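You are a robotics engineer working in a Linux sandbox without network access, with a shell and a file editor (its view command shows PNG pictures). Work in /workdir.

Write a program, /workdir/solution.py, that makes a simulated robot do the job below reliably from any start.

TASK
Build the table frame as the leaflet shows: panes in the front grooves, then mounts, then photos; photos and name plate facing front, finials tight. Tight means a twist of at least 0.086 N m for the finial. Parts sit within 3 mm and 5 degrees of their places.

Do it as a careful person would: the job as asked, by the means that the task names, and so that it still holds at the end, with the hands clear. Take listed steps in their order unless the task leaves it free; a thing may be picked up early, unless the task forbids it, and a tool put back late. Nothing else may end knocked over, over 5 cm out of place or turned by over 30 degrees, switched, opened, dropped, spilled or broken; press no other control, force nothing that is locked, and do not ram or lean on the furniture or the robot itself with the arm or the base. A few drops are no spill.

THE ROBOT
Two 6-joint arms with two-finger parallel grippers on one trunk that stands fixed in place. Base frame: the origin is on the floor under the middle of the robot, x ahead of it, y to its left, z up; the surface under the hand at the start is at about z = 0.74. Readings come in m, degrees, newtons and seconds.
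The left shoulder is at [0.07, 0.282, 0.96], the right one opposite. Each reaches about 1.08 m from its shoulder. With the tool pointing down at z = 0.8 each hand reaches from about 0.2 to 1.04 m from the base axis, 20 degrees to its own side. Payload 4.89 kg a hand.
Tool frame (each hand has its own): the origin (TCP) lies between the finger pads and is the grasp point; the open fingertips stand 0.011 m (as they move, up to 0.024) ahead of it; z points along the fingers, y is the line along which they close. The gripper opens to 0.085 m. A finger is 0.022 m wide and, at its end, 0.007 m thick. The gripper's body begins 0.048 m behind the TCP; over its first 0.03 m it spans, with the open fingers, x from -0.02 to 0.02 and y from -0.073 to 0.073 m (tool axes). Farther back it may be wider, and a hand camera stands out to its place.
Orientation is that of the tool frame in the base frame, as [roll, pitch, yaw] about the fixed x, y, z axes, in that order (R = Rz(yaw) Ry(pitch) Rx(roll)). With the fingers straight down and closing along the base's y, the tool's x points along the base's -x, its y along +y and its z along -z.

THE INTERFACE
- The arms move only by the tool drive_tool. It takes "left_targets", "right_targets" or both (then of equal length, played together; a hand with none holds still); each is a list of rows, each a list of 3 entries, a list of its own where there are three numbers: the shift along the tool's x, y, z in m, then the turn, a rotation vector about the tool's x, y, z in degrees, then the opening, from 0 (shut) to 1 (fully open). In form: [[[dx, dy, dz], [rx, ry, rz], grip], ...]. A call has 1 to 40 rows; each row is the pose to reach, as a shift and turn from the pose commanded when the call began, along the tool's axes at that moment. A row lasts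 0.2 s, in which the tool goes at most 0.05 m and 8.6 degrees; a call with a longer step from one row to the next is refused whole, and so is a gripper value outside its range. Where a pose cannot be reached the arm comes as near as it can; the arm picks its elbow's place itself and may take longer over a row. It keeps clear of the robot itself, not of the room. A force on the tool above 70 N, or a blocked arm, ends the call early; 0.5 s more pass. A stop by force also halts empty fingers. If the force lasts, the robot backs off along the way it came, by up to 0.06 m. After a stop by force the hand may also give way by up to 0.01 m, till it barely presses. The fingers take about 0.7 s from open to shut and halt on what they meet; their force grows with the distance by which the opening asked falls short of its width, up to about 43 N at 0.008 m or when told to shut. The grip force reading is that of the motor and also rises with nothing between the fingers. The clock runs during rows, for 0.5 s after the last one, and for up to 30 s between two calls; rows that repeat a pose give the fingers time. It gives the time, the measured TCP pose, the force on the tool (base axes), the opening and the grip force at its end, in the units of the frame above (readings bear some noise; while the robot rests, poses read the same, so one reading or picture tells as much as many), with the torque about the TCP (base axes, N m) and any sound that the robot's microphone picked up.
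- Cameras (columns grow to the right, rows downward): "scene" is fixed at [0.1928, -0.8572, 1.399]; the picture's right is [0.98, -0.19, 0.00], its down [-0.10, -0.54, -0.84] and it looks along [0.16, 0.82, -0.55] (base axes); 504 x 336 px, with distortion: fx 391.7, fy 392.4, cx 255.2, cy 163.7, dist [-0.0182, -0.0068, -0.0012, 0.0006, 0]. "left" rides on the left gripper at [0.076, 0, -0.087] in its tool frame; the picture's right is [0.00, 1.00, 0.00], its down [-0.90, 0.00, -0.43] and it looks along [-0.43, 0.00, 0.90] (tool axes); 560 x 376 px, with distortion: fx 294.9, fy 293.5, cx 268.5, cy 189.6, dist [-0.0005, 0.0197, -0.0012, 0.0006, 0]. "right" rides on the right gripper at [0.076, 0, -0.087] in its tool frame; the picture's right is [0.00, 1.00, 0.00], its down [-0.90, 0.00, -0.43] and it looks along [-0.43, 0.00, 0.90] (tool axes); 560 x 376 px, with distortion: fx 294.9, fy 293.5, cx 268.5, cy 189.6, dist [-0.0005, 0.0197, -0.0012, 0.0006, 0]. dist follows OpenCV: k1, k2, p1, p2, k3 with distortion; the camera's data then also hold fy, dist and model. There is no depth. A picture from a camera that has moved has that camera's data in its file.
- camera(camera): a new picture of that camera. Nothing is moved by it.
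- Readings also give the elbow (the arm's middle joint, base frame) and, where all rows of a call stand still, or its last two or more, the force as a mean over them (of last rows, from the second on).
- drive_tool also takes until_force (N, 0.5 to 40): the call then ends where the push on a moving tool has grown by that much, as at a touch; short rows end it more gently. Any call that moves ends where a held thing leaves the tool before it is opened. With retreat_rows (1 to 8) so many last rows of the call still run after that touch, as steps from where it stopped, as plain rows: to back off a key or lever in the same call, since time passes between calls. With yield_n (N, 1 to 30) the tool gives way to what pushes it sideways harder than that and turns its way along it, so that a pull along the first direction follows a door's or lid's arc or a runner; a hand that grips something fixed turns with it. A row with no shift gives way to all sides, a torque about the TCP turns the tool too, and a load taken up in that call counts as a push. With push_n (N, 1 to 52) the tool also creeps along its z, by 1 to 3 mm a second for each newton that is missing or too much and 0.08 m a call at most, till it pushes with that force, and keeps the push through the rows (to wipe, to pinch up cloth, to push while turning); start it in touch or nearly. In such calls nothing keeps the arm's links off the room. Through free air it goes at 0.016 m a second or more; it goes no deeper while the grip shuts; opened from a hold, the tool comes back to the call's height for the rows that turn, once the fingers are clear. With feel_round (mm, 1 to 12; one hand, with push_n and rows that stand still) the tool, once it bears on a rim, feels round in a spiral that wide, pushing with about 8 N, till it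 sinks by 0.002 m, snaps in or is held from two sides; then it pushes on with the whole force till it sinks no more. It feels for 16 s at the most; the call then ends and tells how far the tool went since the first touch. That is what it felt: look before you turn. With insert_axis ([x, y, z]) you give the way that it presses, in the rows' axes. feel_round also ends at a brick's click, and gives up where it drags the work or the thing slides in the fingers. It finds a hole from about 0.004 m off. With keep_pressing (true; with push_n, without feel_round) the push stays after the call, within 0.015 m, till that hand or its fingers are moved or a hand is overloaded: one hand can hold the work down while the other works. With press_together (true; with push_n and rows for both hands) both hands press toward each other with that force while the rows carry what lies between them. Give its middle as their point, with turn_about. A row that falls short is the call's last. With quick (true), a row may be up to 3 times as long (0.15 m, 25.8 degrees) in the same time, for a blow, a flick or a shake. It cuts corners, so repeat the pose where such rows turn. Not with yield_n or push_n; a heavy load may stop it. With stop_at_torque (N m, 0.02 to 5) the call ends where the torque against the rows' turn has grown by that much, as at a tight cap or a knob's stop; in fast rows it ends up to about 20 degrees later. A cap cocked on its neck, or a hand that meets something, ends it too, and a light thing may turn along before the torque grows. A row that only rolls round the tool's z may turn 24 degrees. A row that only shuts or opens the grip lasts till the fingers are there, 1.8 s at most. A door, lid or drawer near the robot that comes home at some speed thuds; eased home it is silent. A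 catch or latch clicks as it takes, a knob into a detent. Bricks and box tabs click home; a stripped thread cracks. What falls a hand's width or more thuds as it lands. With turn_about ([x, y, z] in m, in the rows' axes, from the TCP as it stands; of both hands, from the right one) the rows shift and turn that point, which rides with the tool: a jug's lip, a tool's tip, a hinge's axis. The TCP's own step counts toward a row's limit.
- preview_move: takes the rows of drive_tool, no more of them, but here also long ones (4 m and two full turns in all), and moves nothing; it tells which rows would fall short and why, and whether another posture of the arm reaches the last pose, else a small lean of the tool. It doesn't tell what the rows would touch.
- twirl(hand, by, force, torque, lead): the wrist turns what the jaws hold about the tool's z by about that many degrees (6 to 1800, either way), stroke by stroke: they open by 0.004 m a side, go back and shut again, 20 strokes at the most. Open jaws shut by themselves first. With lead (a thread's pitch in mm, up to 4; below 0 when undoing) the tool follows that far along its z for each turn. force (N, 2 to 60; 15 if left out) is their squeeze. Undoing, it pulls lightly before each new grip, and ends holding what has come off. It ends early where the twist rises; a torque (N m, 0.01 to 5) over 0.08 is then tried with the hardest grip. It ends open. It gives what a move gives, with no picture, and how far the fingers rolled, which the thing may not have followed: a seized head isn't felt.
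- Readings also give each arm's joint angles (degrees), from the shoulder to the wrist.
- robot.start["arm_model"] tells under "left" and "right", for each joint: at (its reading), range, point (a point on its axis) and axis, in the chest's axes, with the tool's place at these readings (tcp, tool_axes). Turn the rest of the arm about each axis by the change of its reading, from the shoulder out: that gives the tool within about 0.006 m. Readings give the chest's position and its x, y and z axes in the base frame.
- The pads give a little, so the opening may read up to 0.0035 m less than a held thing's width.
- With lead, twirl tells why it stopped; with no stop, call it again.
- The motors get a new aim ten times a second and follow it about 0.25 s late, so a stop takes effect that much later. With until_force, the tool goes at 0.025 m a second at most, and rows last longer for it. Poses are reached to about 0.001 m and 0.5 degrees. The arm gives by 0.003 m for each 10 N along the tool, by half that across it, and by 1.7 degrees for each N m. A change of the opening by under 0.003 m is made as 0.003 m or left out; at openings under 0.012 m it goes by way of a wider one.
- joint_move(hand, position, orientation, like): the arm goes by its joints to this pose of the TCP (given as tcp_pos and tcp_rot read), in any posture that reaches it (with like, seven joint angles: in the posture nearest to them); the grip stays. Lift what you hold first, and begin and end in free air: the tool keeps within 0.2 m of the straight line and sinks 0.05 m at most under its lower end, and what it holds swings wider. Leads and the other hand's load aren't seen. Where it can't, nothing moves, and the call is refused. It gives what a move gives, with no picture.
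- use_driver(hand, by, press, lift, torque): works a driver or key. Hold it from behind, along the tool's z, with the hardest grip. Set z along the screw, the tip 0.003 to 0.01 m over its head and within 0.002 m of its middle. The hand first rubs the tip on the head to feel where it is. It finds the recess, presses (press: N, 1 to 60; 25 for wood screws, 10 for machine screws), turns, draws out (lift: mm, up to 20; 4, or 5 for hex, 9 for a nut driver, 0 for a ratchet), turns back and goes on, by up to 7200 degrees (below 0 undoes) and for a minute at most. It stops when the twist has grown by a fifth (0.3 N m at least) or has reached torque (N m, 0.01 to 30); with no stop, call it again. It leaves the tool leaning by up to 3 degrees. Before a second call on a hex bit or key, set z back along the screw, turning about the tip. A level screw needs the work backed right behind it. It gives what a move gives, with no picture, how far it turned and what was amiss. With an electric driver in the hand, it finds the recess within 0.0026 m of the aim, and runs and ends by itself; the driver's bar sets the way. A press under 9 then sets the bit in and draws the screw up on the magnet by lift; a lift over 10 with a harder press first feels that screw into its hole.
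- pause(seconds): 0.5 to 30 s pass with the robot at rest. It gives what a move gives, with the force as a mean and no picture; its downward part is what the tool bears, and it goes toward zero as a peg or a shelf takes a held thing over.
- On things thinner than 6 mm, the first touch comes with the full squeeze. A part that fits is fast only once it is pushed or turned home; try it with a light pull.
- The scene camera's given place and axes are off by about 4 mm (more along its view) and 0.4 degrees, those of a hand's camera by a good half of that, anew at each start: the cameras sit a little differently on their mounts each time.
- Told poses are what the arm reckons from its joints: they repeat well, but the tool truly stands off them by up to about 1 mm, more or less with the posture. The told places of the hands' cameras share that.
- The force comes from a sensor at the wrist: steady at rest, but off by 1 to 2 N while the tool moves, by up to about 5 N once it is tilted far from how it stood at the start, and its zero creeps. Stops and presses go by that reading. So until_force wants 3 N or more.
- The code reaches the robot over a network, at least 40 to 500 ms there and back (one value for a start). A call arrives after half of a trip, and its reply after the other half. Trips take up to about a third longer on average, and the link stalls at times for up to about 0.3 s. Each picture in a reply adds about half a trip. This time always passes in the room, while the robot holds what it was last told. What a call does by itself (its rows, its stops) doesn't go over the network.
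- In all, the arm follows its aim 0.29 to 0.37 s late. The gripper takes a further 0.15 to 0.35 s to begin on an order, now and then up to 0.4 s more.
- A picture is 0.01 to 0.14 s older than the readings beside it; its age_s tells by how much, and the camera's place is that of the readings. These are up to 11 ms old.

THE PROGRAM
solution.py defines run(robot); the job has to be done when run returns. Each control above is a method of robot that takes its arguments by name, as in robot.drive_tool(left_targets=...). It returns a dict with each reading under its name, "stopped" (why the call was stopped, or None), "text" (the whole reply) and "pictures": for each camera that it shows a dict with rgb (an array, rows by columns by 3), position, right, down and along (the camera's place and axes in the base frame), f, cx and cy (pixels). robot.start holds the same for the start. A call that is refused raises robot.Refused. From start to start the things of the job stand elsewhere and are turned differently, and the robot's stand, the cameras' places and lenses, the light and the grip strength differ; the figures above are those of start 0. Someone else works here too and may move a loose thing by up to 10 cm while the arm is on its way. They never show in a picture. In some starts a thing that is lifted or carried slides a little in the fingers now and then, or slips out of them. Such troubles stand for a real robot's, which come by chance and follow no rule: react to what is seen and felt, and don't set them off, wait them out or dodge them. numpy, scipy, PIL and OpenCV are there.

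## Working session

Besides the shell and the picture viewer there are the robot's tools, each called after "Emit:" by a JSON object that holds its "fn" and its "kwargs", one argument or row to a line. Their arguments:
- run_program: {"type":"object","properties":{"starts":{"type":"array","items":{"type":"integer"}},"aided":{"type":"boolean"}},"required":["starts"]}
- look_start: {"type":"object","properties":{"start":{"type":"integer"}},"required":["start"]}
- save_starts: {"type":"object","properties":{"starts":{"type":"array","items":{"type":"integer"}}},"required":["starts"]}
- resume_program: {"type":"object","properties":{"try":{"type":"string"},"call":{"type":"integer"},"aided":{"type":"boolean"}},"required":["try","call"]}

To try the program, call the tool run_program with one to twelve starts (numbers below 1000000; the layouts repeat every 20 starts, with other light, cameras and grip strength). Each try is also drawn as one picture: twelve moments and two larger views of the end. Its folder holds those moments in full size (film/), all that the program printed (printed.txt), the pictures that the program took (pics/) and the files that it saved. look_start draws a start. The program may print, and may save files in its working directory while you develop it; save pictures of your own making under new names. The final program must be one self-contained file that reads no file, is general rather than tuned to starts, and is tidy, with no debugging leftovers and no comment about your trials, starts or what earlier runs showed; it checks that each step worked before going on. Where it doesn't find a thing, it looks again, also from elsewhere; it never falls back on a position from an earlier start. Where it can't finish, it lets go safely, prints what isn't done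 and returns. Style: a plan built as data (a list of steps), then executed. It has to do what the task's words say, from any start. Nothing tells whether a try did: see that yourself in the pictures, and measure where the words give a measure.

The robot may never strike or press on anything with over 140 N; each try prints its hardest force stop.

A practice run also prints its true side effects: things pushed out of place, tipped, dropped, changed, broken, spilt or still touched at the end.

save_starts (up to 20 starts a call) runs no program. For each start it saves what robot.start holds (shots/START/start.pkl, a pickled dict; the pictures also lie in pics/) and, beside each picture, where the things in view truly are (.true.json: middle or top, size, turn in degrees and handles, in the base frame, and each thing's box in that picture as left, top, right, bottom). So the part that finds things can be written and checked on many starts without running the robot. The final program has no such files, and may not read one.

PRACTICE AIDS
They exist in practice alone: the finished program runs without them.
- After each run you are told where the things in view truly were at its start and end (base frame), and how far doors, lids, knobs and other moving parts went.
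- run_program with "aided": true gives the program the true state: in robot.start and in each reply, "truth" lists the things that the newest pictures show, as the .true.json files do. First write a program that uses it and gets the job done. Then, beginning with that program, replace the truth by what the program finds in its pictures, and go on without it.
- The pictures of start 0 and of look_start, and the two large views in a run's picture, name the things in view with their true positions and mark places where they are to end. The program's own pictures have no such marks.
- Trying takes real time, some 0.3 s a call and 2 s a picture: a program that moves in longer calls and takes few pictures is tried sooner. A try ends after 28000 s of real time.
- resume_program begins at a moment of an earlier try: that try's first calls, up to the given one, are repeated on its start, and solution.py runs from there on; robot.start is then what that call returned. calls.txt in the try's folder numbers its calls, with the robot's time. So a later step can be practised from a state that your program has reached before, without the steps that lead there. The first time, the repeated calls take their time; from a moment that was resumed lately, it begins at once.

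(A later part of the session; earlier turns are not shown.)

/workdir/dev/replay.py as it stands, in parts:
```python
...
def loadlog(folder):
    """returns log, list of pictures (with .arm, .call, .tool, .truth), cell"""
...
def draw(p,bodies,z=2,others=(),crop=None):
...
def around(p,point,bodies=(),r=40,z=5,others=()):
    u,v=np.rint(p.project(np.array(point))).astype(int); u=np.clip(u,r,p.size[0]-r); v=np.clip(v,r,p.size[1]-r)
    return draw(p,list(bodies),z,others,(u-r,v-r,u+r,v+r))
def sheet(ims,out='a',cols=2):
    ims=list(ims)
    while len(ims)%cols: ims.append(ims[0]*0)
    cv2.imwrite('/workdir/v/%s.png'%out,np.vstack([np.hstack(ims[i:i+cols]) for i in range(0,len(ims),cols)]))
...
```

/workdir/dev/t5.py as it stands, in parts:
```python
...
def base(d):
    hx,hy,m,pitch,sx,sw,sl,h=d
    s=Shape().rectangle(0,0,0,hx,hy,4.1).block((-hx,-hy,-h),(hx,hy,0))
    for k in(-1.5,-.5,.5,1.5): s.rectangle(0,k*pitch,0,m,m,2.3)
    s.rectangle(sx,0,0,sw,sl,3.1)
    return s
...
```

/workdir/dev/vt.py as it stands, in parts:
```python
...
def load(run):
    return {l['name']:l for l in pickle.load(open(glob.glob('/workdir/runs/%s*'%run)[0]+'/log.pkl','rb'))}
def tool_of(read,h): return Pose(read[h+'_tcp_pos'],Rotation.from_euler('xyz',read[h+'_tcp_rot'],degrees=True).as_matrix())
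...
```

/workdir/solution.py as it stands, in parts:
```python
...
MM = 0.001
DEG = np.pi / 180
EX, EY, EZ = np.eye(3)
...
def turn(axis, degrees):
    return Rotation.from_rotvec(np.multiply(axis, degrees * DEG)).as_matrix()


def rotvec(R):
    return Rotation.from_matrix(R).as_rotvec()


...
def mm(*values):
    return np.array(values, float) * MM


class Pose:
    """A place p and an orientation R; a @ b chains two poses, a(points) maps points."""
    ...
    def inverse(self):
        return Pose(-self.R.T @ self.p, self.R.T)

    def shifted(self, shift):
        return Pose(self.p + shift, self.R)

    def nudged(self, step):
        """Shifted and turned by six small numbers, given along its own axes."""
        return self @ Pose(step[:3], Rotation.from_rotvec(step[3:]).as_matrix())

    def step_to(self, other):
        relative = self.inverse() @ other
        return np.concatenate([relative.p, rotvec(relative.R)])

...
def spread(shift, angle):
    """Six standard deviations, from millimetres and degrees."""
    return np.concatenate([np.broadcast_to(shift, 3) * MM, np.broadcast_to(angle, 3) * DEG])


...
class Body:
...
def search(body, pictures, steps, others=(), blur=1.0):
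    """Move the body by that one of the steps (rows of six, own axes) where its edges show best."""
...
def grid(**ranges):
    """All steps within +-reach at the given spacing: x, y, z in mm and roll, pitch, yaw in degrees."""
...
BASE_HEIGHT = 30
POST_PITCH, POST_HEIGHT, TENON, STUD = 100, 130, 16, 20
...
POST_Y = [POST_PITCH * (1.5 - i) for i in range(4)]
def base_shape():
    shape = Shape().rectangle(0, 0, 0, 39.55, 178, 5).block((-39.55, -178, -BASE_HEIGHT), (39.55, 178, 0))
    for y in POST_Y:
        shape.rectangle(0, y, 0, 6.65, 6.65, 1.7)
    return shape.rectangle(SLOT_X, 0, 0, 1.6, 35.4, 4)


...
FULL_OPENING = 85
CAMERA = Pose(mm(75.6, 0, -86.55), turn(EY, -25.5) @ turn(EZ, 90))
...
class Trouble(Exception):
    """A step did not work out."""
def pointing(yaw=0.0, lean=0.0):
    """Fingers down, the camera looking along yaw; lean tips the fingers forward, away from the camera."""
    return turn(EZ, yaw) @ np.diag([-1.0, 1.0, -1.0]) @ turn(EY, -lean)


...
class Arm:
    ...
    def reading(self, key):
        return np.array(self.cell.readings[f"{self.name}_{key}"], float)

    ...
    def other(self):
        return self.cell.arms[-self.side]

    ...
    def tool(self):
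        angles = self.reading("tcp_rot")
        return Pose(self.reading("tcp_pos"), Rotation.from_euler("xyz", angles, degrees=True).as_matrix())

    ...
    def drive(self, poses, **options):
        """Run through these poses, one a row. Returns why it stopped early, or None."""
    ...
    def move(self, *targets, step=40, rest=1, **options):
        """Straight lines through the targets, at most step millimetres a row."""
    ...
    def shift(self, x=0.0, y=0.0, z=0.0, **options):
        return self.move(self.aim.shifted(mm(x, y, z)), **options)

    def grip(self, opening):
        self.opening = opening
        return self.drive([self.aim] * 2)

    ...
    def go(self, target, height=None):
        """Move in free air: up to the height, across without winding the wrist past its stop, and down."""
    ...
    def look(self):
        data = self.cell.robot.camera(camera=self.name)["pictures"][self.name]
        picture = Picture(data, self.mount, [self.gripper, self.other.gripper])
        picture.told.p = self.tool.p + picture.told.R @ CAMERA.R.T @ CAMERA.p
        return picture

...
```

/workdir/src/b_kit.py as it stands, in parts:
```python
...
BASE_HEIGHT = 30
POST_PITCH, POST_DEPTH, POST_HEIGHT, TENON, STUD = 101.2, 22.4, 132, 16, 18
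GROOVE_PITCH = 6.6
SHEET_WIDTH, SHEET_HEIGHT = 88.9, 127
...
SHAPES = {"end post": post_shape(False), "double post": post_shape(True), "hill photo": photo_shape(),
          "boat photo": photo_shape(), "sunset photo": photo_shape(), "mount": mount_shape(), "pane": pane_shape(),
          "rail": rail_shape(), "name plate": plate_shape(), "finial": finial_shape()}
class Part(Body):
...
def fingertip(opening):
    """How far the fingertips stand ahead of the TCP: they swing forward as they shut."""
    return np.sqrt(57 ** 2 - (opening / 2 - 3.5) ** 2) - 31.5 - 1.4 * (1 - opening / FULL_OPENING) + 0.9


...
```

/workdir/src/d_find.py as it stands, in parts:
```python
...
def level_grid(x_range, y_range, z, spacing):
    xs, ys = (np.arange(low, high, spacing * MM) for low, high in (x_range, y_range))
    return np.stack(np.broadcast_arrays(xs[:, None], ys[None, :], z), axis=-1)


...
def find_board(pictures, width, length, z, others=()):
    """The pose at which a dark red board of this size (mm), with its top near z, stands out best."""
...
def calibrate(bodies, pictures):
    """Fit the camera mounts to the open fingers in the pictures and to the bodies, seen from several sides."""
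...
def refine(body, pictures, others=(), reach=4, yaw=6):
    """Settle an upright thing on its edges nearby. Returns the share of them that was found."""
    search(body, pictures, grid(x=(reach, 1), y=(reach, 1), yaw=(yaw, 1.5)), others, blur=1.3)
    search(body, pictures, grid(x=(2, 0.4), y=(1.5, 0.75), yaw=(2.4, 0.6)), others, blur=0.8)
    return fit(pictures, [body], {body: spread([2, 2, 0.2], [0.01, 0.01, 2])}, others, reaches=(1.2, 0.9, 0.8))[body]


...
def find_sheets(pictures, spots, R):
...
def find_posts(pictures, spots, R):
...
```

```bash
cd /workdir; cat > src/e_cell.py <<'E'


# ---------------------------------------------------------------- the bench

LOOKOUTS = [(0.40, 0.08), (0.30, 0.25), (0.52, 0.25)]
BASE_VIEWS = [(-60, 30, 280, 0, -10), (0, 130, 280, -90, 0), (-160, 120, 280, -35, 15)]
SIDE_VIEWS = [(-230, 250, 320, 10, 5), (-230, 400, 320, -10, 5), (-100, 420, 320, -20, 0),
              (10, 350, 320, 0, -5), (-100, 250, 320, 20, 0)]


class Cell:
    """The robot, the base of the frame, the parts that are still loose and those that are built in."""

    def __init__(self, robot):
        self.robot, self.readings = robot, robot.start
        self.arms = {1: Arm(self, "left"), -1: Arm(self, "right")}
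        self.base = None
        self.loose, self.built = [], {}

    def at(self, x=0.0, y=0.0, z=0.0, yaw=0.0):
        """A pose given in millimetres and degrees from the middle of the base's top."""
        return self.base.pose @ Pose(mm(x, y, z), turn(EZ, yaw))

    def hand_at(self, x, y, z, yaw=0.0, lean=0.0):
        return self.at(x, y, z) @ Pose(R=pointing(yaw, lean))

    def offset(self, pose):
        """Where a pose is from the middle of the base's top, in millimetres."""
        return self.base.pose.inverse()(pose.p) / MM

    def arm_for(self, pose):
        return self.arms[1 if self.offset(pose)[1] > 0 else -1]

    def mat(self, x_range, y_range, spacing):
        """A grid of spots on the mat, in millimetres from the base."""
        return self.base.pose(level_grid(mm(*x_range), mm(*sorted(y_range)), -BASE_HEIGHT * MM, spacing))

    def view(self, arm, x, y, z, yaw, lean):
        """A picture from this place of the camera, given as for the left arm and mirrored for the right."""
        hand = self.hand_at(x, y * arm.side, z, yaw * arm.side, lean)
        arm.go(hand.shifted(-hand.R @ CAMERA.p))
        return arm.look()

    def park(self, arm):
        arm.go(self.hand_at(-40, 400 * arm.side, 340))

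    def find_base(self):
        for arm in self.arms.values():
            arm.go(Pose((0.42, 0.38 * arm.side, 1.12), pointing()))
        for (x, y), arm in itertools.product(LOOKOUTS, self.arms.values()):
            home, R = arm.aim, pointing(0, -20)
            arm.go(Pose((x, y * arm.side, 1.24) - R @ CAMERA.p, R))
            pose = find_board([arm.look()], 80, 360, 0.78)
            arm.go(home)
            if pose:
                self.base = Body("base", base_shape(), pose)
                return
        raise Trouble("the base of the frame is nowhere to be seen")

    def side_parts(self, side, pictures):
        spots = self.mat((-200, 150), (170 * side, 470 * side), 2.5)
        return find_posts(pictures, spots, self.base.pose.R) + find_sheets(pictures, spots, self.base.pose.R)

    def survey(self):
        """Find the base, fit the cameras to it, and find the parts that stand on either side of it."""
        self.find_base()
        sides, pictures = {}, []
        for side, arm in self.arms.items():
            self.park(arm.other)
            pictures += [self.view(arm, *view) for view in BASE_VIEWS]
            sides[side] = [self.view(arm, *view) for view in SIDE_VIEWS]
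            pictures += sides[side]
        if calibrate([self.base], pictures) < 0.6:
            raise Trouble("what looked like the base does not have its shape")
        self.loose = [part for side in sides for _, part in self.side_parts(side, sides[side])]
        calibrate([self.base] + self.loose, pictures)
E
cat > src/f_build.py <<'E'


# ---------------------------------------------------------------- handling parts

CLEAR = POST_HEIGHT + STUD + 18


def take(cell, arm, part, grasp, opening):
    """Look at the part once more from above, grip it and return its pose in the hand."""
    arm.opening = FULL_OPENING
    hover = part.pose @ grasp
    arm.go(hover.shifted(mm(0, 0, 70)), cell.at(z=CLEAR + 90).p[2])
    share = refine(part, [arm.look()])
    print("  take", part.name, round(share, 2), cell.offset(part.pose), round(part.pose.yaw, 2))
    target = part.pose @ grasp
    arm.opening = opening
    arm.move(target.shifted(mm(0, 0, 45)))
    if arm.move(target, step=10, until_force=8):
        raise Trouble("the fingers met something on the way down")
    arm.grip(0)
    held = arm.tool.inverse() @ part.pose
    print("  held", arm.width, pp(grasp @ held))
    return held.shifted(-EY * held.p[1])


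def watch(cell, arm, part, held, y):
    """Measure with both cameras where the held part is from the frame; returns its pose in the hand."""
    pictures = [arm.look(), cell.view(arm.other, -170, y * arm.other.side + 150, 278, -40, 30)]
    known = [cell.base, *cell.built.values()]
    slacks = {picture.slack: spread(0.7, 0.08) for picture in pictures}
    part.pose = arm.tool @ held
    fit(pictures, known, slacks, [part], reaches=(2, 1.2, 0.9))
    search(part, pictures, grid(x=(1.5, 0.5), y=(6, 1), z=(6, 1), roll=(4, 0.5)), known)
    shares = fit(pictures, [part, *known], {part: spread([0.7, 1, 1], [1, 0.3, 0.3]), **slacks}, reaches=(1.2, 0.9, 0.8))
    print("  watch", round(shares[part], 2), st((arm.tool @ held).step_to(part.pose)), [pp(p.slack.pose) for p in pictures])
    return arm.tool.inverse() @ part.pose


def ease(arm, goal, heights):
    """Come down over the goal in small steps, making up for what the arm falls short by."""
    extra = np.zeros(6)
    for height in heights:
        wanted = goal.shifted(mm(0, 0, height))
        arm.move(wanted.nudged(extra), step=5)
        error = arm.tool.step_to(wanted)
        print("   ease", st(error))
        extra += 0.8 * error
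E
cat > dev/rec.py <<'E'


import pickle as _pk, time as _tm, base64 as _b64
class Rec:
    def __init__(s, r):
        global REC
        REC=s; s.r=r; s.start=r.start; s.Refused=r.Refused; s.log=[('start',{},s.strip(r.start))]; s.t0=_tm.time(); s.n=0; s.fits=[]; s.states=[]
    def strip(s,o):
        o=dict(o); o['pictures']={c:{k:v for k,v in p.items() if k!='rgb'} for c,p in o.get('pictures',{}).items()}; return o
    def __getattr__(s,name):
        f=getattr(s.r,name)
        def g(**kw):
            o=f(**kw); s.n+=1
            s.log.append((name,kw,s.strip(o)))
            if name not in('camera','preview_move') and (VERBOSE or o.get('stopped')):
                h=kw.get('hand') or ('left' if 'left_targets' in kw else 'right')
                extra=[l for l in o['text'].split('\n') if not l.startswith(('left','right','chest','clock','truth','done'))]
                print('     #%d %s %s t=%.0f'%(s.n,name[:5],h[0],o['clock']),np.round(np.array(o[h+'_tcp_pos'])*1000,1),o[h+'_tcp_rot'],'F',o[h+'_ft_force'],'T',o[h+'_ft_torque'],'w',o[h+'_gripper_width'],o[h+'_grip_force'],' | '.join(extra)[:400])
            return o
        return g
    def save(s): _pk.dump(s.log,open('log.pkl','wb')); _pk.dump(s.fits,open('fits.pkl','wb')); _pk.dump(s.states,open('states.pkl','wb'))
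VERBOSE=False
np.set_printoptions(precision=2, suppress=True, linewidth=200)
def st(s): return np.concatenate([s[:3]*1000,s[3:]/DEG])
def pp(P): return np.concatenate([P.p*1000,rotvec(P.R)/DEG])
_look=Arm.look
def _look2(self):
    p=_look(self); p.call=REC.n; return p
Arm.look=_look2
_fit=fit
def fit(pictures,bodies,free,*a,**k):
    r=_fit(pictures,bodies,free,*a,**k)
    REC.fits.append((REC.n,[(p.call,p.pose.p,p.pose.R) for p in pictures if p.told.p[2]<5],[(b.name,b.pose.p,b.pose.R,r[b]) for b in bodies if b.name!='pads']))
    return r
def _P(P): return (P.p.tolist(),P.R.tolist())
def snapshot(cell,tag):
    REC.states.append((tag,REC.n,dict(base=_P(cell.base.pose),loose=[(b.name,_P(b.pose)) for b in cell.loose],built={tuple(k):(b.name,_P(b.pose)) for k,b in cell.built.items()},
        arms={s:(_P(a.mount.pose),_P(a.aim),a.opening) for s,a in cell.arms.items()})))
def restore(cell,d):
    cell.base=Body('base',base_shape(),Pose(*d['base'])); cell.loose=[Part(n,Pose(*p)) for n,p in d['loose']]; cell.built={k:Part(n,Pose(*p)) for k,(n,p) in d['built'].items()}
    for s,(m,aim,o) in d['arms'].items(): a=cell.arms[s]; a.mount.pose=Pose(*m); a.aim=Pose(*aim); a.opening=o
E
cat > dev/mk.sh <<'E'
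#!/bin/bash
cd /workdir; cat src/[a-y]_*.py dev/rec.py dev/$1.py > solution.py
E
cat > dev/e4.py <<'E'
def run(robot):
    global VERBOSE
    r=Rec(robot); cell=Cell(r)
    try:
        cell.survey(); snapshot(cell,'survey')
        print([(b.name,np.round(cell.offset(b.pose)).tolist()) for b in cell.loose], r.n, cell.readings['clock'])
        for kind,i,yaw in(('double post',2,0),('end post',3,180),('double post',1,0),('end post',0,0)):
            seat=cell.at(0,POST_Y[i],0,yaw)
            part=min((p for p in cell.loose if p.name==kind),key=lambda p:np.linalg.norm(p.pose.p-seat.p))
            arm=cell.arm_for(part.pose); cell.park(arm.other)
            grasp=Pose(mm(0,0,POST_HEIGHT-8),pointing(-90*arm.side-yaw))
            held=take(cell,arm,part,grasp,38); cell.loose.remove(part)
            arm.shift(z=40,step=10)
            arm.go(seat.shifted(mm(0,0,TENON+8))@held.inverse(),cell.at(z=CLEAR+TENON+POST_HEIGHT).p[2])
            held=watch(cell,arm,part,held,POST_Y[i])
            ease(arm,seat.shifted(mm(0,0,TENON))@held.inverse(),(5,3,1.5))
            watch(cell,arm,part,held,POST_Y[i])
            VERBOSE=i in(2,)
            for k in range(11):
                if arm.shift(z=-2,step=1,until_force=25): break
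            print('  end',st(seat.step_to(arm.tool@held)),arm.force)
            if i==2:
                arm.shift(z=4,step=1,until_force=6); arm.shift(z=-4,step=1,until_force=25)
            arm.grip(38); VERBOSE=False; arm.shift(z=60); arm.grip(85)
            part.pose=seat; ps=[arm.look(),arm.other.look()]; known=[cell.base,*cell.built.values()]
            print('  placed',fit(ps,[part,*known],{part:spread([1,1,1],[.5,.5,2]),**{p.slack:spread(.7,.08) for p in ps}})[part],st(seat.step_to(part.pose)),r.n,cell.readings['clock'])
            cell.built[(kind,i)]=part
        snapshot(cell,'posts')
    finally: r.save()
E
dev/mk.sh e4
```

```text
(no output)
```

Emit:
{"fn": "run_program", "kwargs": {
  "starts": [0],
  "aided": true
}}

```text
start 0: the program ran to its end; ended at 322 s after 175 calls; force stops 0; side effects: none; picture: runs/006_start0/film.png
truly, at the start (base frame, m): end post middle [0.317, 0.2, 0.835], turned -90.0 degrees; double grooved post middle [0.417, 0.2, 0.835], turned -90.0 degrees; double grooved post middle [0.417, -0.3, 0.835], turned -90.0 degrees; end post middle [0.317, -0.3, 0.835], turned -90.0 degrees; small pane middle [0.302, 0.315, 0.815], turned -90.0 degrees; small window mount middle [0.562, 0.315, 0.815], turned -90.0 degrees; hill photo middle [0.417, -0.422, 0.815], turned -90.0 degrees; small pane middle [0.387, 0.315, 0.815], turned -90.0 degrees; small window mount middle [0.562, 0.195, 0.815], turned -90.0 degrees; boat photo middle [0.532, -0.408, 0.815], turned -90.0 degrees; small pane middle [0.472, 0.315, 0.815], turned -90.0 degrees; small window mount middle [0.562, -0.29, 0.815], turned -90.0 degrees; sunset photo middle [0.302, -0.408, 0.815], turned -90.0 degrees; top rail middle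 [0.359, -0.05, 0.758], turned -90.0 degrees; name plate middle [0.299, -0.05, 0.767], turned -90.0 degrees; finial middle [0.299, 0.09, 0.765], turned -90.0 degrees
truly, at the end (base frame, m): end post middle [0.462, 0.101, 0.845], turned -90.0 degrees; double grooved post middle [0.462, 0.0, 0.845], turned -90.0 degrees; double grooved post middle [0.462, -0.101, 0.845], turned -90.0 degrees; end post middle [0.462, -0.202, 0.845], turned 90.0 degrees; small pane middle [0.302, 0.315, 0.815], turned -90.0 degrees; small window mount middle [0.562, 0.315, 0.815], turned -90.0 degrees; hill photo middle [0.417, -0.422, 0.815], turned -90.0 degrees; small pane middle [0.387, 0.315, 0.815], turned -90.0 degrees; small window mount middle [0.562, 0.195, 0.815], turned -90.0 degrees; boat photo middle [0.532, -0.408, 0.815], turned -90.0 degrees; small pane middle [0.472, 0.315, 0.815], turned -90.0 degrees; small window mount middle [0.562, -0.29, 0.815], turned -90.0 degrees; sunset photo middle [0.302, -0.408, 0.815], turned -90.0 degrees; top rail middle [0.359, -0.05, 0.758], turned -90.0 degrees; name plate middle [0.299, -0.05, 0.767], turned -90.0 degrees; finial middle [0.299, 0.09, 0.765], turned -90.0 degrees
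  906. ] [-179.8, -0.4, -90.0] F [-0.1, 0.4, -0.5] T [0.11, 0.02, -0.02] w 0.0226 42.8 
     #69 drive r t=135 [ 462.1 -101.2  902.5] [-179.9, -0.4, -90.1] F [-0.8, 0.1, 0.2] T [0.2, 0.04, -0.02] w 0.0226 42.2 
     #70 drive r t=136 [ 462.1 -101.2  902.5] [-179.9, -0.4, -90.0] F [-0.2, -0.4, 0.2] T [0.06, -0.03, 0.0] w 0.0377 0.0 
  placed 0.6378143151876625 [ 0.15 -0.09 -0.83 -0.09  0.01  0.21] 74 140.0
  take end post 0.89 [-144.77 -249.74  -14.12] 0.14
  held 22.599999999999998 [ 1.12 -0.21 -0.5   0.2  -0.2   0.34]
  watch 0.69 [ 0.49  0.47 -0.27  0.32  0.01 -0.03] [array([ 0.15, -0.18, -0.1 , -0.01,  0.03, -0.01]), array([0.07, 0.14, 0.4 , 0.12, 0.07, 0.05])]
   ease [ 0.21 -0.5   1.11 -0.31  0.18  0.07]
   ease [-0.    0.19 -0.19  0.19  0.28  0.07]
   ease [ 0.1   0.29  0.11 -0.21 -0.32  0.07]
  watch 0.64 [-0.14 -0.08  1.29 -0.31 -0.07 -0.09] [array([ 0.25,  0.17,  0.07, -0.01, -0.01, -0.01]), array([-0.1 ,  0.05, -0.01,  0.06,  0.06,  0.03])]
  end [-0.33  0.59 -4.09  0.32  0.11  0.07] [-0.7 -0.4  0.8]
  placed 0.6821742002991424 [-0.13  0.23 -0.81  0.08  0.01  0.55] 109 205.4
  take double post 0.6 [-44.88 249.73 -13.91] -0.52
  held 22.599999999999998 [ 0.73  0.04 -0.39 -0.   -0.11 -0.32]
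  watch 0.69 [ 0.21  0.32 -2.73 -0.17  0.04 -0.04] [array([-0.44, -0.63, -0.03, -0.06,  0.01, -0.05]), array([ 0.69,  0.21, -0.44, -0.06, -0.02,  0.05])]
   ease [ 0.43  0.35 -0.34 -0.04  0.17 -0.11]
   ease [-0.37 -0.05 -0.54  0.06 -0.33 -0.01]
   ease [ 0.53  0.35 -0.34 -0.04  0.17 -0.01]
  watch 0.7 [-0.37 -0.45 -0.47  0.07 -0.02  0.15] [array([-0.2 , -0.5 , -0.29, -0.  , -0.01, -0.01]), array([ 0.34,  0.38, -0.3 ,  0.02,  0.06,  0.08])]
  end [ 0.3  -0.61 -3.74 -0.17 -0.07 -0.01] [-0.6  1.2  2.5]
  placed 0.6457226520187933 [-0.09 -0.4  -0.39 -0.28 -0.03  0.79] 142 264.6
  take end post 0.86 [-144.77  249.65  -13.85] -0.16
  held 22.599999999999998 [ 0.02 -0.69 -0.52 -0.2  -0.    0.04]
  watch 0.73 [-0.09  0.86  0.74 -0.05  0.2  -0.02] [array([-0.09, -0.39,  0.07, -0.02, -0.04, -0.02]), array([ 0.34,  0.61, -1.17, -0.04,  0.03,  0.08])]
   ease [ 0.25  0.15  1.2   0.2   0.15 -0.13]
   ease [ 0.06  0.06 -0.1   0.2   0.15 -0.13]
   ease [ 0.05  0.06  0.2  -0.3   0.05  0.37]
  watch 0.69 [-0.24 -1.21  1.1  -0.61  0.24 -0.01] [array([ 0.07,  0.05, -0.06,  0.02, -0.06, -0.07]), array([ 0.62,  0.6 , -1.04,  0.01, -0.02,  0.05])]
  end [-0.21 -0.17 -3.   -0.05  0.3   0.37] [-0.1  1.3  3.1]
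  placed 0.7266980828641221 [ 0.01 -0.26 -0.13 -0.27 -0.04  1.06] 175 321.0
```

```bash
cd /workdir; head -c 5500 runs/006_start0/printed.txt; tail -3 runs/006_start0/calls.txt
```

```text
[('end post', [-145.0, 250.0, -14.0]), ('double post', [-45.0, 250.0, -14.0]), ('mount', [100.0, 365.0, -30.0]), ('mount', [100.0, 245.0, -30.0]), ('pane', [10.0, 364.0, -30.0]), ('pane', [-75.0, 365.0, -30.0]), ('pane', [-160.0, 365.0, -30.0]), ('end post', [-145.0, -250.0, -14.0]), ('double post', [-45.0, -250.0, -14.0]), ('boat photo', [70.0, -358.0, -30.0]), ('sunset photo', [-160.0, -358.0, -30.0]), ('mount', [100.0, -240.0, -30.0]), ('hill photo', [-45.0, -372.0, -30.0])] 39 65.8
  take double post 0.72 [ -44.91 -249.66  -14.04] -0.15
  held 22.599999999999998 [ 0.36  0.04 -0.61  0.   -0.1  -0.15]
  watch 0.74 [-0.12  0.36 -0.17  0.12  0.07 -0.05] [array([ 0.15, -0.12, -0.48,  0.  , -0.  ,  0.02]), array([ 0.26, -0.26, -0.12, -0.02, -0.01, -0.  ])]
   ease [ 0.77  0.69  0.68  0.07  0.52 -0.15]
   ease [-0.53  0.49  0.69  0.07  0.02 -0.15]
   ease [-0.53  0.29  0.09  0.07  0.02 -0.15]
  watch 0.68 [ 0.12  1.8  -2.05 -0.15 -0.01 -0.31] [array([-0.14,  0.05, -0.08,  0.02,  0.05, -0.03]), array([-0.11, -0.17, -0.08, -0.01,  0.04,  0.  ])]
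     #57 drive r t=114 [ 462.4 -101.8  922.2] [179.9, -0.1, -90.0] F [0.1, -0.3, 0.2] T [0.05, 0.0, 0.01] w 0.0226 41.9 
     #58 drive r t=116 [ 462.2 -101.   920.7] [180.0, -0.2, -90.0] F [-1.0, 1.2, 2.6] T [0.24, 0.15, 0.0] w 0.0226 42.8 
     #59 drive r t=118 [ 461.9 -100.6  918.3] [-179.9, -0.4, -90.0] F [-0.4, 1.0, -0.1] T [0.09, 0.05, -0.01] w 0.0226 43.4 
     #60 drive r t=119 [ 462.2 -101.1  916.5] [179.9, -0.3, -90.1] F [-1.4, 1.2, 1.0] T [0.13, 0.18, -0.04] w 0.0226 43.2 
     #61 drive r t=121 [ 461.7 -101.2  913.7] [-179.8, -0.3, -90.1] F [-0.4, 1.2, 0.5] T [0.18, 0.03, -0.02] w 0.0226 43.0 
     #62 drive r t=123 [ 462.4 -100.9  912.1] [179.9, -0.4, -90.0] F [-1.4, 0.5, -0.3] T [0.2, 0.12, -0.01] w 0.0226 42.7 
     #63 drive r t=124 [ 462.2 -100.7  910.1] [180.0, -0.5, -90.0] F [-1.4, 0.4, 0.6] T [0.12, 0.06, -0.02] w 0.0226 43.0 
     #64 drive r t=126 [ 461.7 -100.9  908.5] [-179.8, -0.4, -90.0] F [-0.8, 0.5, 0.3] T [0.15, 0.0, -0.02] w 0.0226 43.8 
     #65 drive r t=128 [ 462.  -100.7  906.5] [-179.8, -0.5, -90.0] F [-0.4, 0.1, 0.2] T [0.12, -0.01, 0.0] w 0.0226 43.2 
     #66 drive r t=129 [ 461.9 -101.1  903.9] [-179.9, -0.4, -90.0] F [-0.3, 0.7, 0.0] T [0.13, 0.07, 0.0] w 0.0226 42.8 
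     #67 drive r t=131 [ 461.8 -100.8  902.3] [-179.8, -0.5, -90.0] F [-0.4, 0.2, 0.7] T [0.1, 0.03, 0.01] w 0.0226 42.5 
  end [ 0.29 -0.46 -4.41 -0.38 -0.23 -0.15] [-0.4  0.2  0.7]
     #68 drive r t=133 [ 461.6 -100.9  906. ] [-179.8, -0.4, -90.0] F [-0.1, 0.4, -0.5] T [0.11, 0.02, -0.02] w 0.0226 42.8 
     #69 drive r t=135 [ 462.1 -101.2  902.5] [-179.9, -0.4, -90.1] F [-0.8, 0.1, 0.2] T [0.2, 0.04, -0.02] w 0.0226 42.2 
     #70 drive r t=136 [ 462.1 -101.2  902.5] [-179.9, -0.4, -90.0] F [-0.2, -0.4, 0.2] T [0.06, -0.03, 0.0] w 0.0377 0.0 
  placed 0.6378143151876625 [ 0.15 -0.09 -0.83 -0.09  0.01  0.21] 74 140.0
  take end post 0.89 [-144.77 -249.74  -14.12] 0.14
  held 22.599999999999998 [ 1.12 -0.21 -0.5   0.2  -0.2   0.34]
  watch 0.69 [ 0.49  0.47 -0.27  0.32  0.01 -0.03] [array([ 0.15, -0.18, -0.1 , -0.01,  0.03, -0.01]), array([0.07, 0.14, 0.4 , 0.12, 0.07, 0.05])]
   ease [ 0.21 -0.5   1.11 -0.31  0.18  0.07]
   ease [-0.    0.19 -0.19  0.19  0.28  0.07]
   ease [ 0.1   0.29  0.11 -0.21 -0.32  0.07]
  watch 0.64 [-0.14 -0.08  1.29 -0.31 -0.07 -0.09] [array([ 0.25,  0.17,  0.07, -0.01, -0.01, -0.01]), array([-0.1 ,  0.05, -0.01,  0.06,  0.06,  0.03])]
  end [-0.33  0.59 -4.09  0.32  0.11  0.07] [-0.7 -0.4  0.8]
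  placed 0.6821742002991424 [-0.13  0.23 -0.81  0.08  0.01  0.55] 109 205.4
  take double post 0.6 [-44.88 249.73 -13.91] -0.52
  held 22.599999999999998 [ 0.73  0.04 -0.39 -0.   -0.11 -0.32]
  watch 0.69 [ 0.21  0.32 -2.73 -0.17  0.04 -0.04] [array([-0.44, -0.63, -0.03, -0.06,  0.01, -0.05]), array([ 0.69,  0.21, -0.44, -0.06, -0.02,  0.05])]
   ease [ 0.43  0.35 -0.34 -0.04  0.17 -0.11]
   ease [-0.37 -0.05 -0.54  0.06 -0.33 -0.01]
   ease [ 0.53  0.35 -0.34 -0.04  0.17 -0.01]
  watch 0.7 [-0.37 -0.45 -0.47  0.07 -0.02  0.15] [array([-0.2 , -0.5 , -0.29, -0.  , -0.01, -0.01]), array([ 0.34,  0.38, -0.3 ,  0.02,  0.06,  0.08])]
  end [ 0.3  -0.61 -3.74 -0.17 -0.07 -0.01] [-0.6  1.2  2.5]
  placed 0.6457226520187933 [-0.09 -0.4  -0.39 -0.28 -0.03  0.79] 142 264.6
  take end post 0.86 [-144.77  249.65  -13.85] -0.16
  held 22.599999999999998 [ 0.02 -0.69 -0.52 -0.2  -0.    0.04]
  watch 0.73 [-0.09  0.86  0.74 -0.05  0.2  -0.02] [array([-0.09, -0.39,  0.07, -0.02, -0.04, -0.02]), array([ 0.34,  0.61, -1.17, -0.04,  0.03,  0.08])]
   ease [ 0.25  0.15  1.2   0.2   0.15 -0.13]
   ease [ 0.06  0.06 -0.1   0.2   0.15 -0.13]
   ease [ 0.05  0.06  0.2  -0.3   0.05  0.37]
  watch 0.69 [-0.24 -1.21  1.1  -0.61  0.24 -0.01] [array([ 0.07,  0.05, -0.06,  0.02, -0.06, -0.07]), array([ 0.62,  0.6 , -1.04,  0.01, -0.02,  0.05])]
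  end [-0.21 -0.17 -3.   -0.05  0.3   0.37] [-0.1  1.3  3.1]
  placed 0.7266980828641221 [ 0.01 -0.26 -0.13 -0.27 -0.04  1.06] 175 321.0
173 321.0 s drive_tool
174 321.3 s camera
175 321.7 s camera
```

View /workdir/runs/006_start0/film.png

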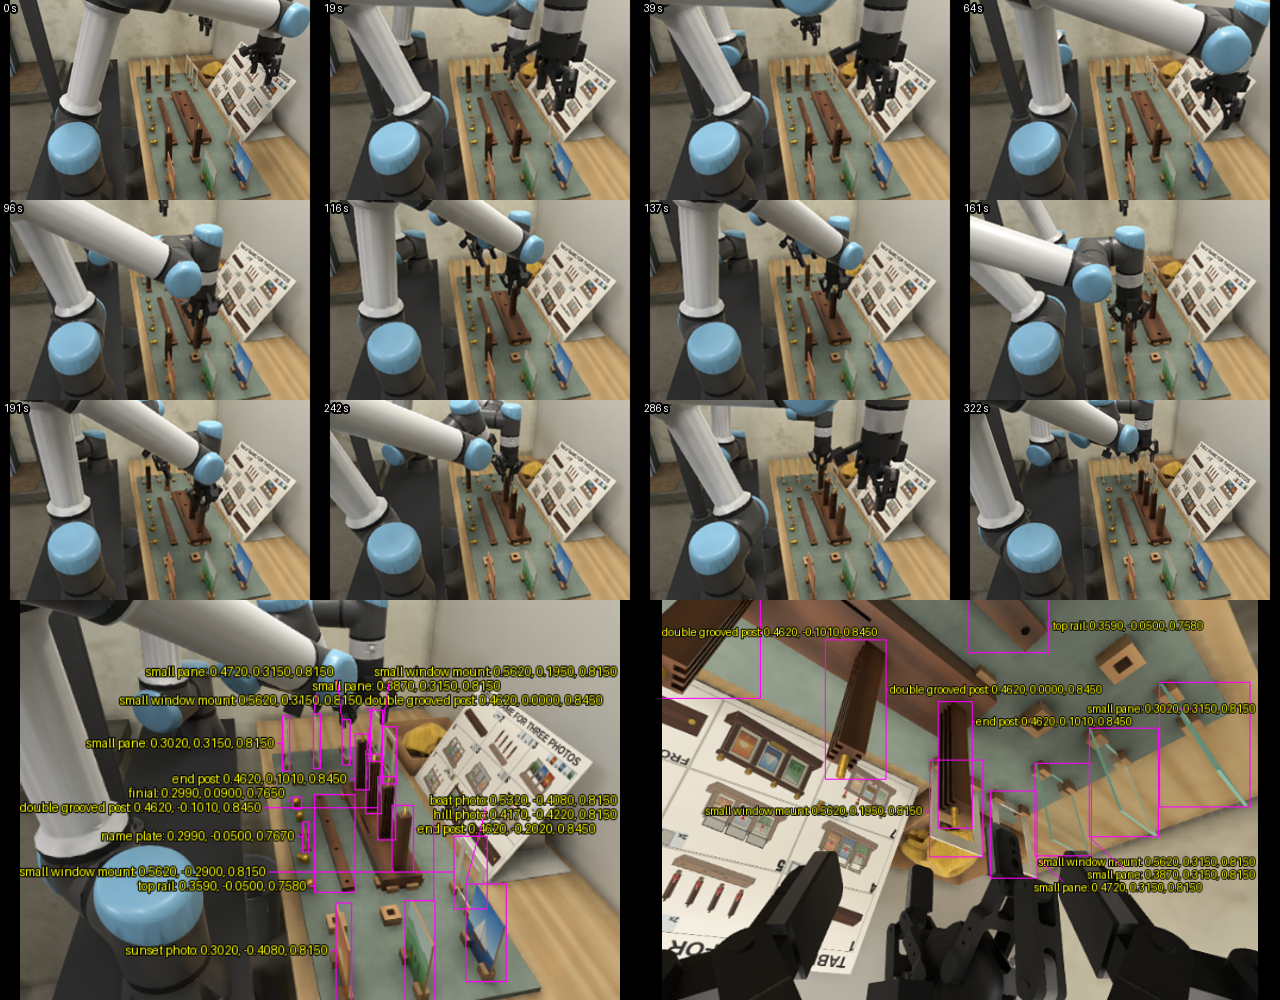

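```bash
cd /workdir; sed -i 's/= 101.2, 22.4, 132, 16, 18/= 101.2, 22.4, 128, 20, 18/' src/b_kit.py
cat > dev/mk.sh <<'E'
#!/bin/bash
cd /workdir; cat src/[a-y]_*.py dev/rec.py > solution.py
if [ -n "$2" ]; then python3 - "$2" "$3" >> solution.py <<'P'
import sys,pickle,glob
S=pickle.load(open(glob.glob('/workdir/runs/%s*'%sys.argv[1])[0]+'/states.pkl','rb'))
t,n,d=[s for s in S if str(s[0])==sys.argv[2]][0]
print('STATE=',repr(d)); print('TAG=',repr(t)); print('resume at call',n,file=sys.stderr)
P
else echo "STATE=None" >> solution.py; fi
cat dev/$1.py >> solution.py
E
cat > dev/view.py <<'E'
from replay import *
def show_fits(run,calls=None,out='a',z=1.5,cols=2,name=None,r=None):
    folder=glob.glob('/workdir/runs/%s'%run)[0]
    log,pics,cell=loadlog(run); byc={p.call:p for p in pics}; fits=pickle.load(open(folder+'/fits.pkl','rb'))
    last={}
    for n,ps,bs in fits: last[n]=(ps,bs)
    ims=[]
    for n in calls:
        ps,bs=last[n]; B=[Body(nm,SHAPES.get(nm) or base_shape(),Pose(p,R)) for nm,p,R,sh in bs]
        for c,p,R in ps:
            q=byc[c]; q.slack.pose=q.told.inverse()@Pose(p,R)
            ims.append(draw(q,B,z) if r is None else around(q,B[0].pose(mm(*name)),B,r,z))
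    sheet(ims,out,cols)
    return last
E
cat > dev/e5.py <<'E'
def corner_errors(pose,goal,half):
    pts=mm([0,half,0],[0,-half,0]); return (goal.inverse()(pose(pts))-pts)/MM
def steady(arm,held,goal,half,height):
    extra=np.zeros(3)
    for k in range(6):
        want=goal.shifted(mm(0,0,height))
        t=(want@held.inverse()).shifted(extra)
        arm.drive([t.shifted(mm(0,0,3))]*2+[t]*2)
        e=corner_errors(arm.tool@held,want,half); print('   steady',e.ravel())
        if np.abs(e[:,0]).max()<0.3 and abs(e[0,1])<0.5: return
        extra-=0.7*goal.R@e.mean(axis=0)*MM
def refit(cell,ps):
    B=list(cell.built.values())
    sh=fit(ps,[cell.base,*B],{**{b:spread([.5,.5,.1],[.1,.1,1]) for b in B if 'post' in b.name},**{p.slack:spread(.7,.08) for p in ps}})
    print('refit',[(round(sh[b],2),cell.offset(b.pose),round(b.pose.yaw,1)) for b in B])
def run(robot):
    global VERBOSE
    r=Rec(robot); cell=Cell(r); restore(cell,STATE)
    try:
        for (k,i),b in cell.built.items(): b.pose=cell.at(0,POST_Y[i],0,180*(i==3))
        posts={i:b for (k,i),b in cell.built.items()}
        L,R=cell.arms[1],cell.arms[-1]
        L.shift(z=70); cell.park(R)
        ps=[cell.view(L,-60,100,300,0,0),cell.view(L,-60,-60,300,0,0),cell.view(L,0,180,300,-90,0)]; refit(cell,ps)
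        for kind,bay,g,depth in(('hill photo',0,1,14),('boat photo',1,1,14),('sunset photo',2,1,14),('mount',0,0,11),('mount',1,0,11),('mount',2,0,11),('pane',0,-1,11),('pane',1,-1,11),('pane',2,-1,11)):
            a,b=(cell.offset(posts[i].pose) for i in(bay,bay+1)); m=(a+b)/2
            seat=cell.at(m[0]+g*GROOVE_PITCH,m[1],0,-np.arctan2(a[0]-b[0],a[1]-b[1])/DEG)
            part=min((p for p in cell.loose if p.name==kind),key=lambda p:np.linalg.norm(p.pose.p-seat.p))
            arm=cell.arm_for(part.pose); cell.park(arm.other)
            grasp=Pose(mm(0,0,SHEET_HEIGHT+fingertip(3)-depth),pointing(-90*arm.side))
            held=take(cell,arm,part,grasp,20); cell.loose.remove(part)
            arm.shift(z=30,step=10)
            entry=seat.shifted(mm(0,0,POST_HEIGHT))
            arm.go(entry.shifted(mm(0,0,6))@held.inverse(),cell.at(z=CLEAR+SHEET_HEIGHT+14).p[2])
            for attempt in range(5):
                held=watch(cell,arm,part,held,m[1])
                steady(arm,held,entry,44,1.5)
                stop=arm.shift(z=-6,step=1,until_force=4)
                print('  probe',stop,corner_errors(arm.tool@held,entry,44).ravel(),arm.force,arm.reading('ft_torque'))
                if not stop: break
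                arm.shift(z=6)
            else: return
            VERBOSE=bay==0
            low=0 if g==1 else depth+1
            arm.move(seat.shifted(mm(0,0,low+4))@held.inverse(),step=10,until_force=6)
            if g==1 or bay==0: arm.shift(z=-8,step=1,until_force=5)
            else: arm.shift(z=-4,step=1,until_force=5)
            print('  end',st(seat.step_to(arm.tool@held)),arm.force)
            arm.grip(14); VERBOSE=False; arm.shift(z=60); arm.grip(85)
            part.pose=seat; ps=[arm.look(),arm.other.look()]; known=[cell.base,*cell.built.values()]
            print('  placed',fit(ps,[part,*known],{part:spread([.5,1,2],[.5,.3,.5]),**{p.slack:spread(.7,.08) for p in ps}})[part],st(seat.step_to(part.pose)),r.n,cell.readings['clock'])
            cell.built[(kind,bay)]=part
        snapshot(cell,'sheets')
    finally: r.save()
E
dev/mk.sh e5 006 posts
```

```text
resume at call 175
```

Emit:
{"fn": "resume_program", "kwargs": {
  "try": "runs/006_start0",
  "call": 175
}}

```text
start 0: the program crashed; ended at 512 s after 85 calls; force stops 0; side effects: tf mount2 is still touched; picture: runs/007_start0/film.png
truly, at the start (base frame, m): end post middle [0.317, 0.2, 0.835], turned -90.0 degrees; double grooved post middle [0.417, 0.2, 0.835], turned -90.0 degrees; double grooved post middle [0.417, -0.3, 0.835], turned -90.0 degrees; end post middle [0.317, -0.3, 0.835], turned -90.0 degrees; small pane middle [0.302, 0.315, 0.815], turned -90.0 degrees; small window mount middle [0.562, 0.315, 0.815], turned -90.0 degrees; hill photo middle [0.417, -0.422, 0.815], turned -90.0 degrees; small pane middle [0.387, 0.315, 0.815], turned -90.0 degrees; small window mount middle [0.562, 0.195, 0.815], turned -90.0 degrees; boat photo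 middle [0.532, -0.408, 0.815], turned -90.0 degrees; small pane middle [0.472, 0.315, 0.815], turned -90.0 degrees; small window mount middle [0.562, -0.29, 0.815], turned -90.0 degrees; sunset photo middle [0.302, -0.408, 0.815], turned -90.0 degrees; top rail middle [0.359, -0.05, 0.758], turned -90.0 degrees; name plate middle [0.299, -0.05, 0.767], turned -90.0 degrees; finial middle [0.299, 0.09, 0.765], turned -90.0 degrees
truly, at the end (base frame, m): end post middle [0.462, 0.107, 0.846], turned -90.0 degrees; double grooved post middle [0.462, 0.0, 0.845], turned -90.0 degrees; double grooved post middle [0.462, -0.101, 0.845], turned -90.0 degrees; end post middle [0.462, -0.202, 0.845], turned 91.0 degrees; small pane middle [0.302, 0.315, 0.815], turned -90.0 degrees; small window mount middle [0.562, 0.315, 0.815], turned -90.0 degrees; hill photo middle [0.469, 0.051, 0.845], turned -90.0 degrees; small pane middle [0.387, 0.315, 0.815], turned -90.0 degrees; small window mount middle [0.462, 0.061, 0.986], turned -90.0 degrees; boat photo middle [0.468, -0.051, 0.845], turned -90.0 degrees; small pane middle [0.472, 0.315, 0.815], turned -90.0 degrees; small window mount middle [0.562, -0.29, 0.815], turned -90.0 degrees; sunset photo middle [0.468, -0.152, 0.845], turned -90.0 degrees; top rail middle [0.359, -0.05, 0.758], turned -90.0 degrees; name plate middle [0.299, -0.05, 0.767], turned -90.0 degrees; finial middle [0.299, 0.09, 0.765], turned -90.0 degrees
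 watch 0.79 [ 0.13  3.13  1.35 -0.01 -0.06  0.27] [array([ 0.07, -0.08, -0.87, -0.06,  0.06, -0.02]), array([-0.1 ,  0.21, -0.71,  0.04,  0.09, -0.01])]
   steady [-0.6  -0.02 -0.11 -0.36 -0.02  0.06]
   steady [-0.6  -0.02 -0.21 -0.36 -0.02 -0.04]
   steady [-0.1  -0.02 -0.41  0.14 -0.02 -0.24]
  probe None [-0.1  -0.12 -5.01  0.14 -0.12 -4.84] [-0.3 -0.4 -0.4] [ 0.05 -0.04  0.01]
     #50 drive r t=436 [468.4 -54.3 919.5] [180.0, 0.1, -90.1] F [-0.2, -0.3, -0.3] T [0.11, -0.05, -0.01] w 0.003 37.9 stopped in row 8 (right hand): the force on the tool changed by as much as was asked; the commanded pose now lies on the row's line, as far along as the tool got
  end [-0.04 -0.68  0.88 -0.01 -0.26  0.16] [-0.2 -0.3 -0.3]
  placed 0.8552639407496299 [-0.43 -0.17  0.08  0.06 -0.01 -0.04] 55 441.6
  take sunset photo 0.83 [-159.44 -358.01  -30.16] 0.08
  held 3.0 [ 0.6  -0.58 -0.32 -0.2  -0.2   0.18]
  watch 0.82 [ 0.47 -0.06  0.54 -0.07  0.03 -0.02] [array([-0.01, -0.48, -0.13, -0.03,  0.08,  0.01]), array([ 0.18, -0.1 , -0.57,  0.  ,  0.  , -0.  ])]
   steady [-0.6   0.19 -1.02 -0.5   0.2  -0.6 ]
   steady [-0.4   0.39 -0.12 -0.3   0.4   0.3 ]
   steady [-0.3   0.29 -0.32 -0.2   0.3   0.1 ]
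  probe None [-0.6   0.09 -4.32 -0.5   0.1  -3.9 ] [ 0.1 -0.2 -0.5] [ 0.03 -0.03  0.  ]
     #72 drive r t=485 [ 468.1 -152.1  920.2] [179.9, 0.1, -90.1] F [0.2, -0.1, -0.3] T [0.06, 0.01, -0.01] w 0.003 37.4 stopped in row 7 (right hand): the force on the tool changed by as much as was asked; the commanded pose now lies on the row's line, as far along as the tool got
  end [-0.35 -0.26  0.49 -0.17 -0.07  0.06] [ 0.2 -0.1 -0.3]
  placed 0.8834215860231228 [-0.04  0.1  -0.07  0.11 -0.16  0.21] 77 491.0
  take mount 0.93 [100.13 240.   -29.87] -0.16
  held 2.2 [ 0.11 -0.08 -0.24  0.1  -0.2   0.04]
Traceback (most recent call last):
  File "solution.py", line 959, in run
    arm.go(entry.shifted(mm(0,0,6))@held.inverse(),cell.at(z=CLEAR+SHEET_HEIGHT+14).p[2])
    ~~~~~~^^^^^^^^^^^^^^^^^^^^^^^^^^^^^^^^^^^^^^^^^^^^^^^^^^^^^^^^^^^^^^^^^^^^^^^^^^^^^^^
  File "solution.py", line 569, in go
    raise Trouble(f"the {self.name} arm did not get where it was sent ({stopped or 'it fell short'})")
<run_path>.Trouble: the left arm did not get where it was sent (it fell short)
```

```bash
cd /workdir; head -c 2300 runs/007_start0/printed.txt; cd dev; python3 - <<'E'
from replay import *
log,pics,cell=loadlog('007_start0')
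for l in log[-3:]:
    print(l[0],l[2]['text'][:1200])
E
```

```text
refit [(np.float64(0.81), array([  0.26, -51.08,  -0.05]), np.float64(-0.0)), (np.float64(0.82), array([   0.33, -152.51,   -0.01]), np.float64(179.8)), (np.float64(0.75), array([-0.08, 50.44,  0.02]), np.float64(0.2)), (np.float64(0.72), array([ -0.08, 151.81,   0.02]), np.float64(0.4))]
  take hill photo 0.92 [ -44.79 -368.03  -29.99] -0.07
  held 3.0 [-0.01  0.07 -0.15 -0.   -0.1   0.03]
  watch 0.83 [-0.03 -3.15  0.98  0.13  0.01  0.24] [array([-0.3 ,  0.24, -0.03,  0.03,  0.1 ,  0.03]), array([-0.05,  0.23, -0.93,  0.06,  0.05, -0.02])]
   steady [-1.47 -0.4   0.42 -1.12 -0.4   0.37]
   steady [-0.17  0.6  -0.78  0.18  0.6  -0.83]
   steady [ 0.27 -0.4   0.22  0.62 -0.4   0.17]
   steady [0.03 0.3  0.12 0.38 0.3  0.07]
   steady [ 0.17 -0.1   0.22  0.52 -0.1   0.17]
   steady [-0.97  0.1   0.02 -0.62  0.1  -0.03]
  probe None [-0.53  0.   -4.28 -0.18  0.   -4.33] [-0.5 -0.2 -0.5] [ 0.03 -0.08  0.01]
     #27 drive r t=385 [468.7  54.1 923.3] [179.9, -0.1, -90.1] F [-0.5, -0.5, -0.5] T [0.09, -0.07, 0.01] w 0.003 37.3 
     #28 drive r t=387 [468.7  54.2 920.1] [179.9, -0.1, -90.1] F [-0.3, -0.7, 0.0] T [0.1, -0.04, 0.0] w 0.003 37.6 stopped in row 7 (right hand): the force on the tool changed by as much as was asked; the commanded pose now lies on the row's line, as far along as the tool got
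  end [-0.06  0.2   1.    0.03  0.01  0.22] [-0.3 -0.7  0. ]
     #29 drive r t=389 [468.6  54.2 920.1] [-179.7, -0.2, -90.1] F [-0.4, -0.6, -0.3] T [0.09, -0.06, 0.0] w 0.0141 0.1 
  placed 0.8576065487331814 [ 0.42  0.03  0.2   0.07 -0.02  0.04] 33 392.9
  take boat photo 0.92 [  70.11 -360.89  -30.27] -0.27
  held 3.3 [ 2.25 -0.51 -0.03 -0.1  -0.2   0.13]
  watch 0.79 [ 0.13  3.13  1.35 -0.01 -0.06  0.27] [array([ 0.07, -0.08, -0.87, -0.06,  0.06, -0.02]), array([-0.1 ,  0.21, -0.71,  0.04,  0.09, -0.01])]
   steady [-0.6  -0.02 -0.11 -0.36 -0.02  0.06]
   steady [-0.6  -0.02 -0.21 -0.36 -0.02 -0.04]
   steady [-0.1  -0.02 -0.41  0.14 -0.02 -0.24]
  probe None [-0.1  -0.12 -5.01  0.14 -0.12 -4.84] [-0.3 -0.4 -0.4] [ 0.05 -0.04  0.01]
     #50 drive r t=436 [468.4 -54.3 919.5] [180.0, 0.1, -90.1] F [-0.2, -0.3, -0.3] T [0.11, -0.05, -0.01] w 0.003 37.9 stopped in row 8 (right hand): the force on the tool changed by as much as was asked; the commanded pose now lies oTraceback (most recent call last):
  File "<stdin>", line 2, in <module>
  File "/workdir/dev/replay.py", line 18, in loadlog
    h=kw['camera']; f=files[k]; k+=1; assert h in f,(h,f)
                                             ^^^^^^
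AssertionError: ('left', '/workdir/runs/007_start0/pics/210_right.png')
```

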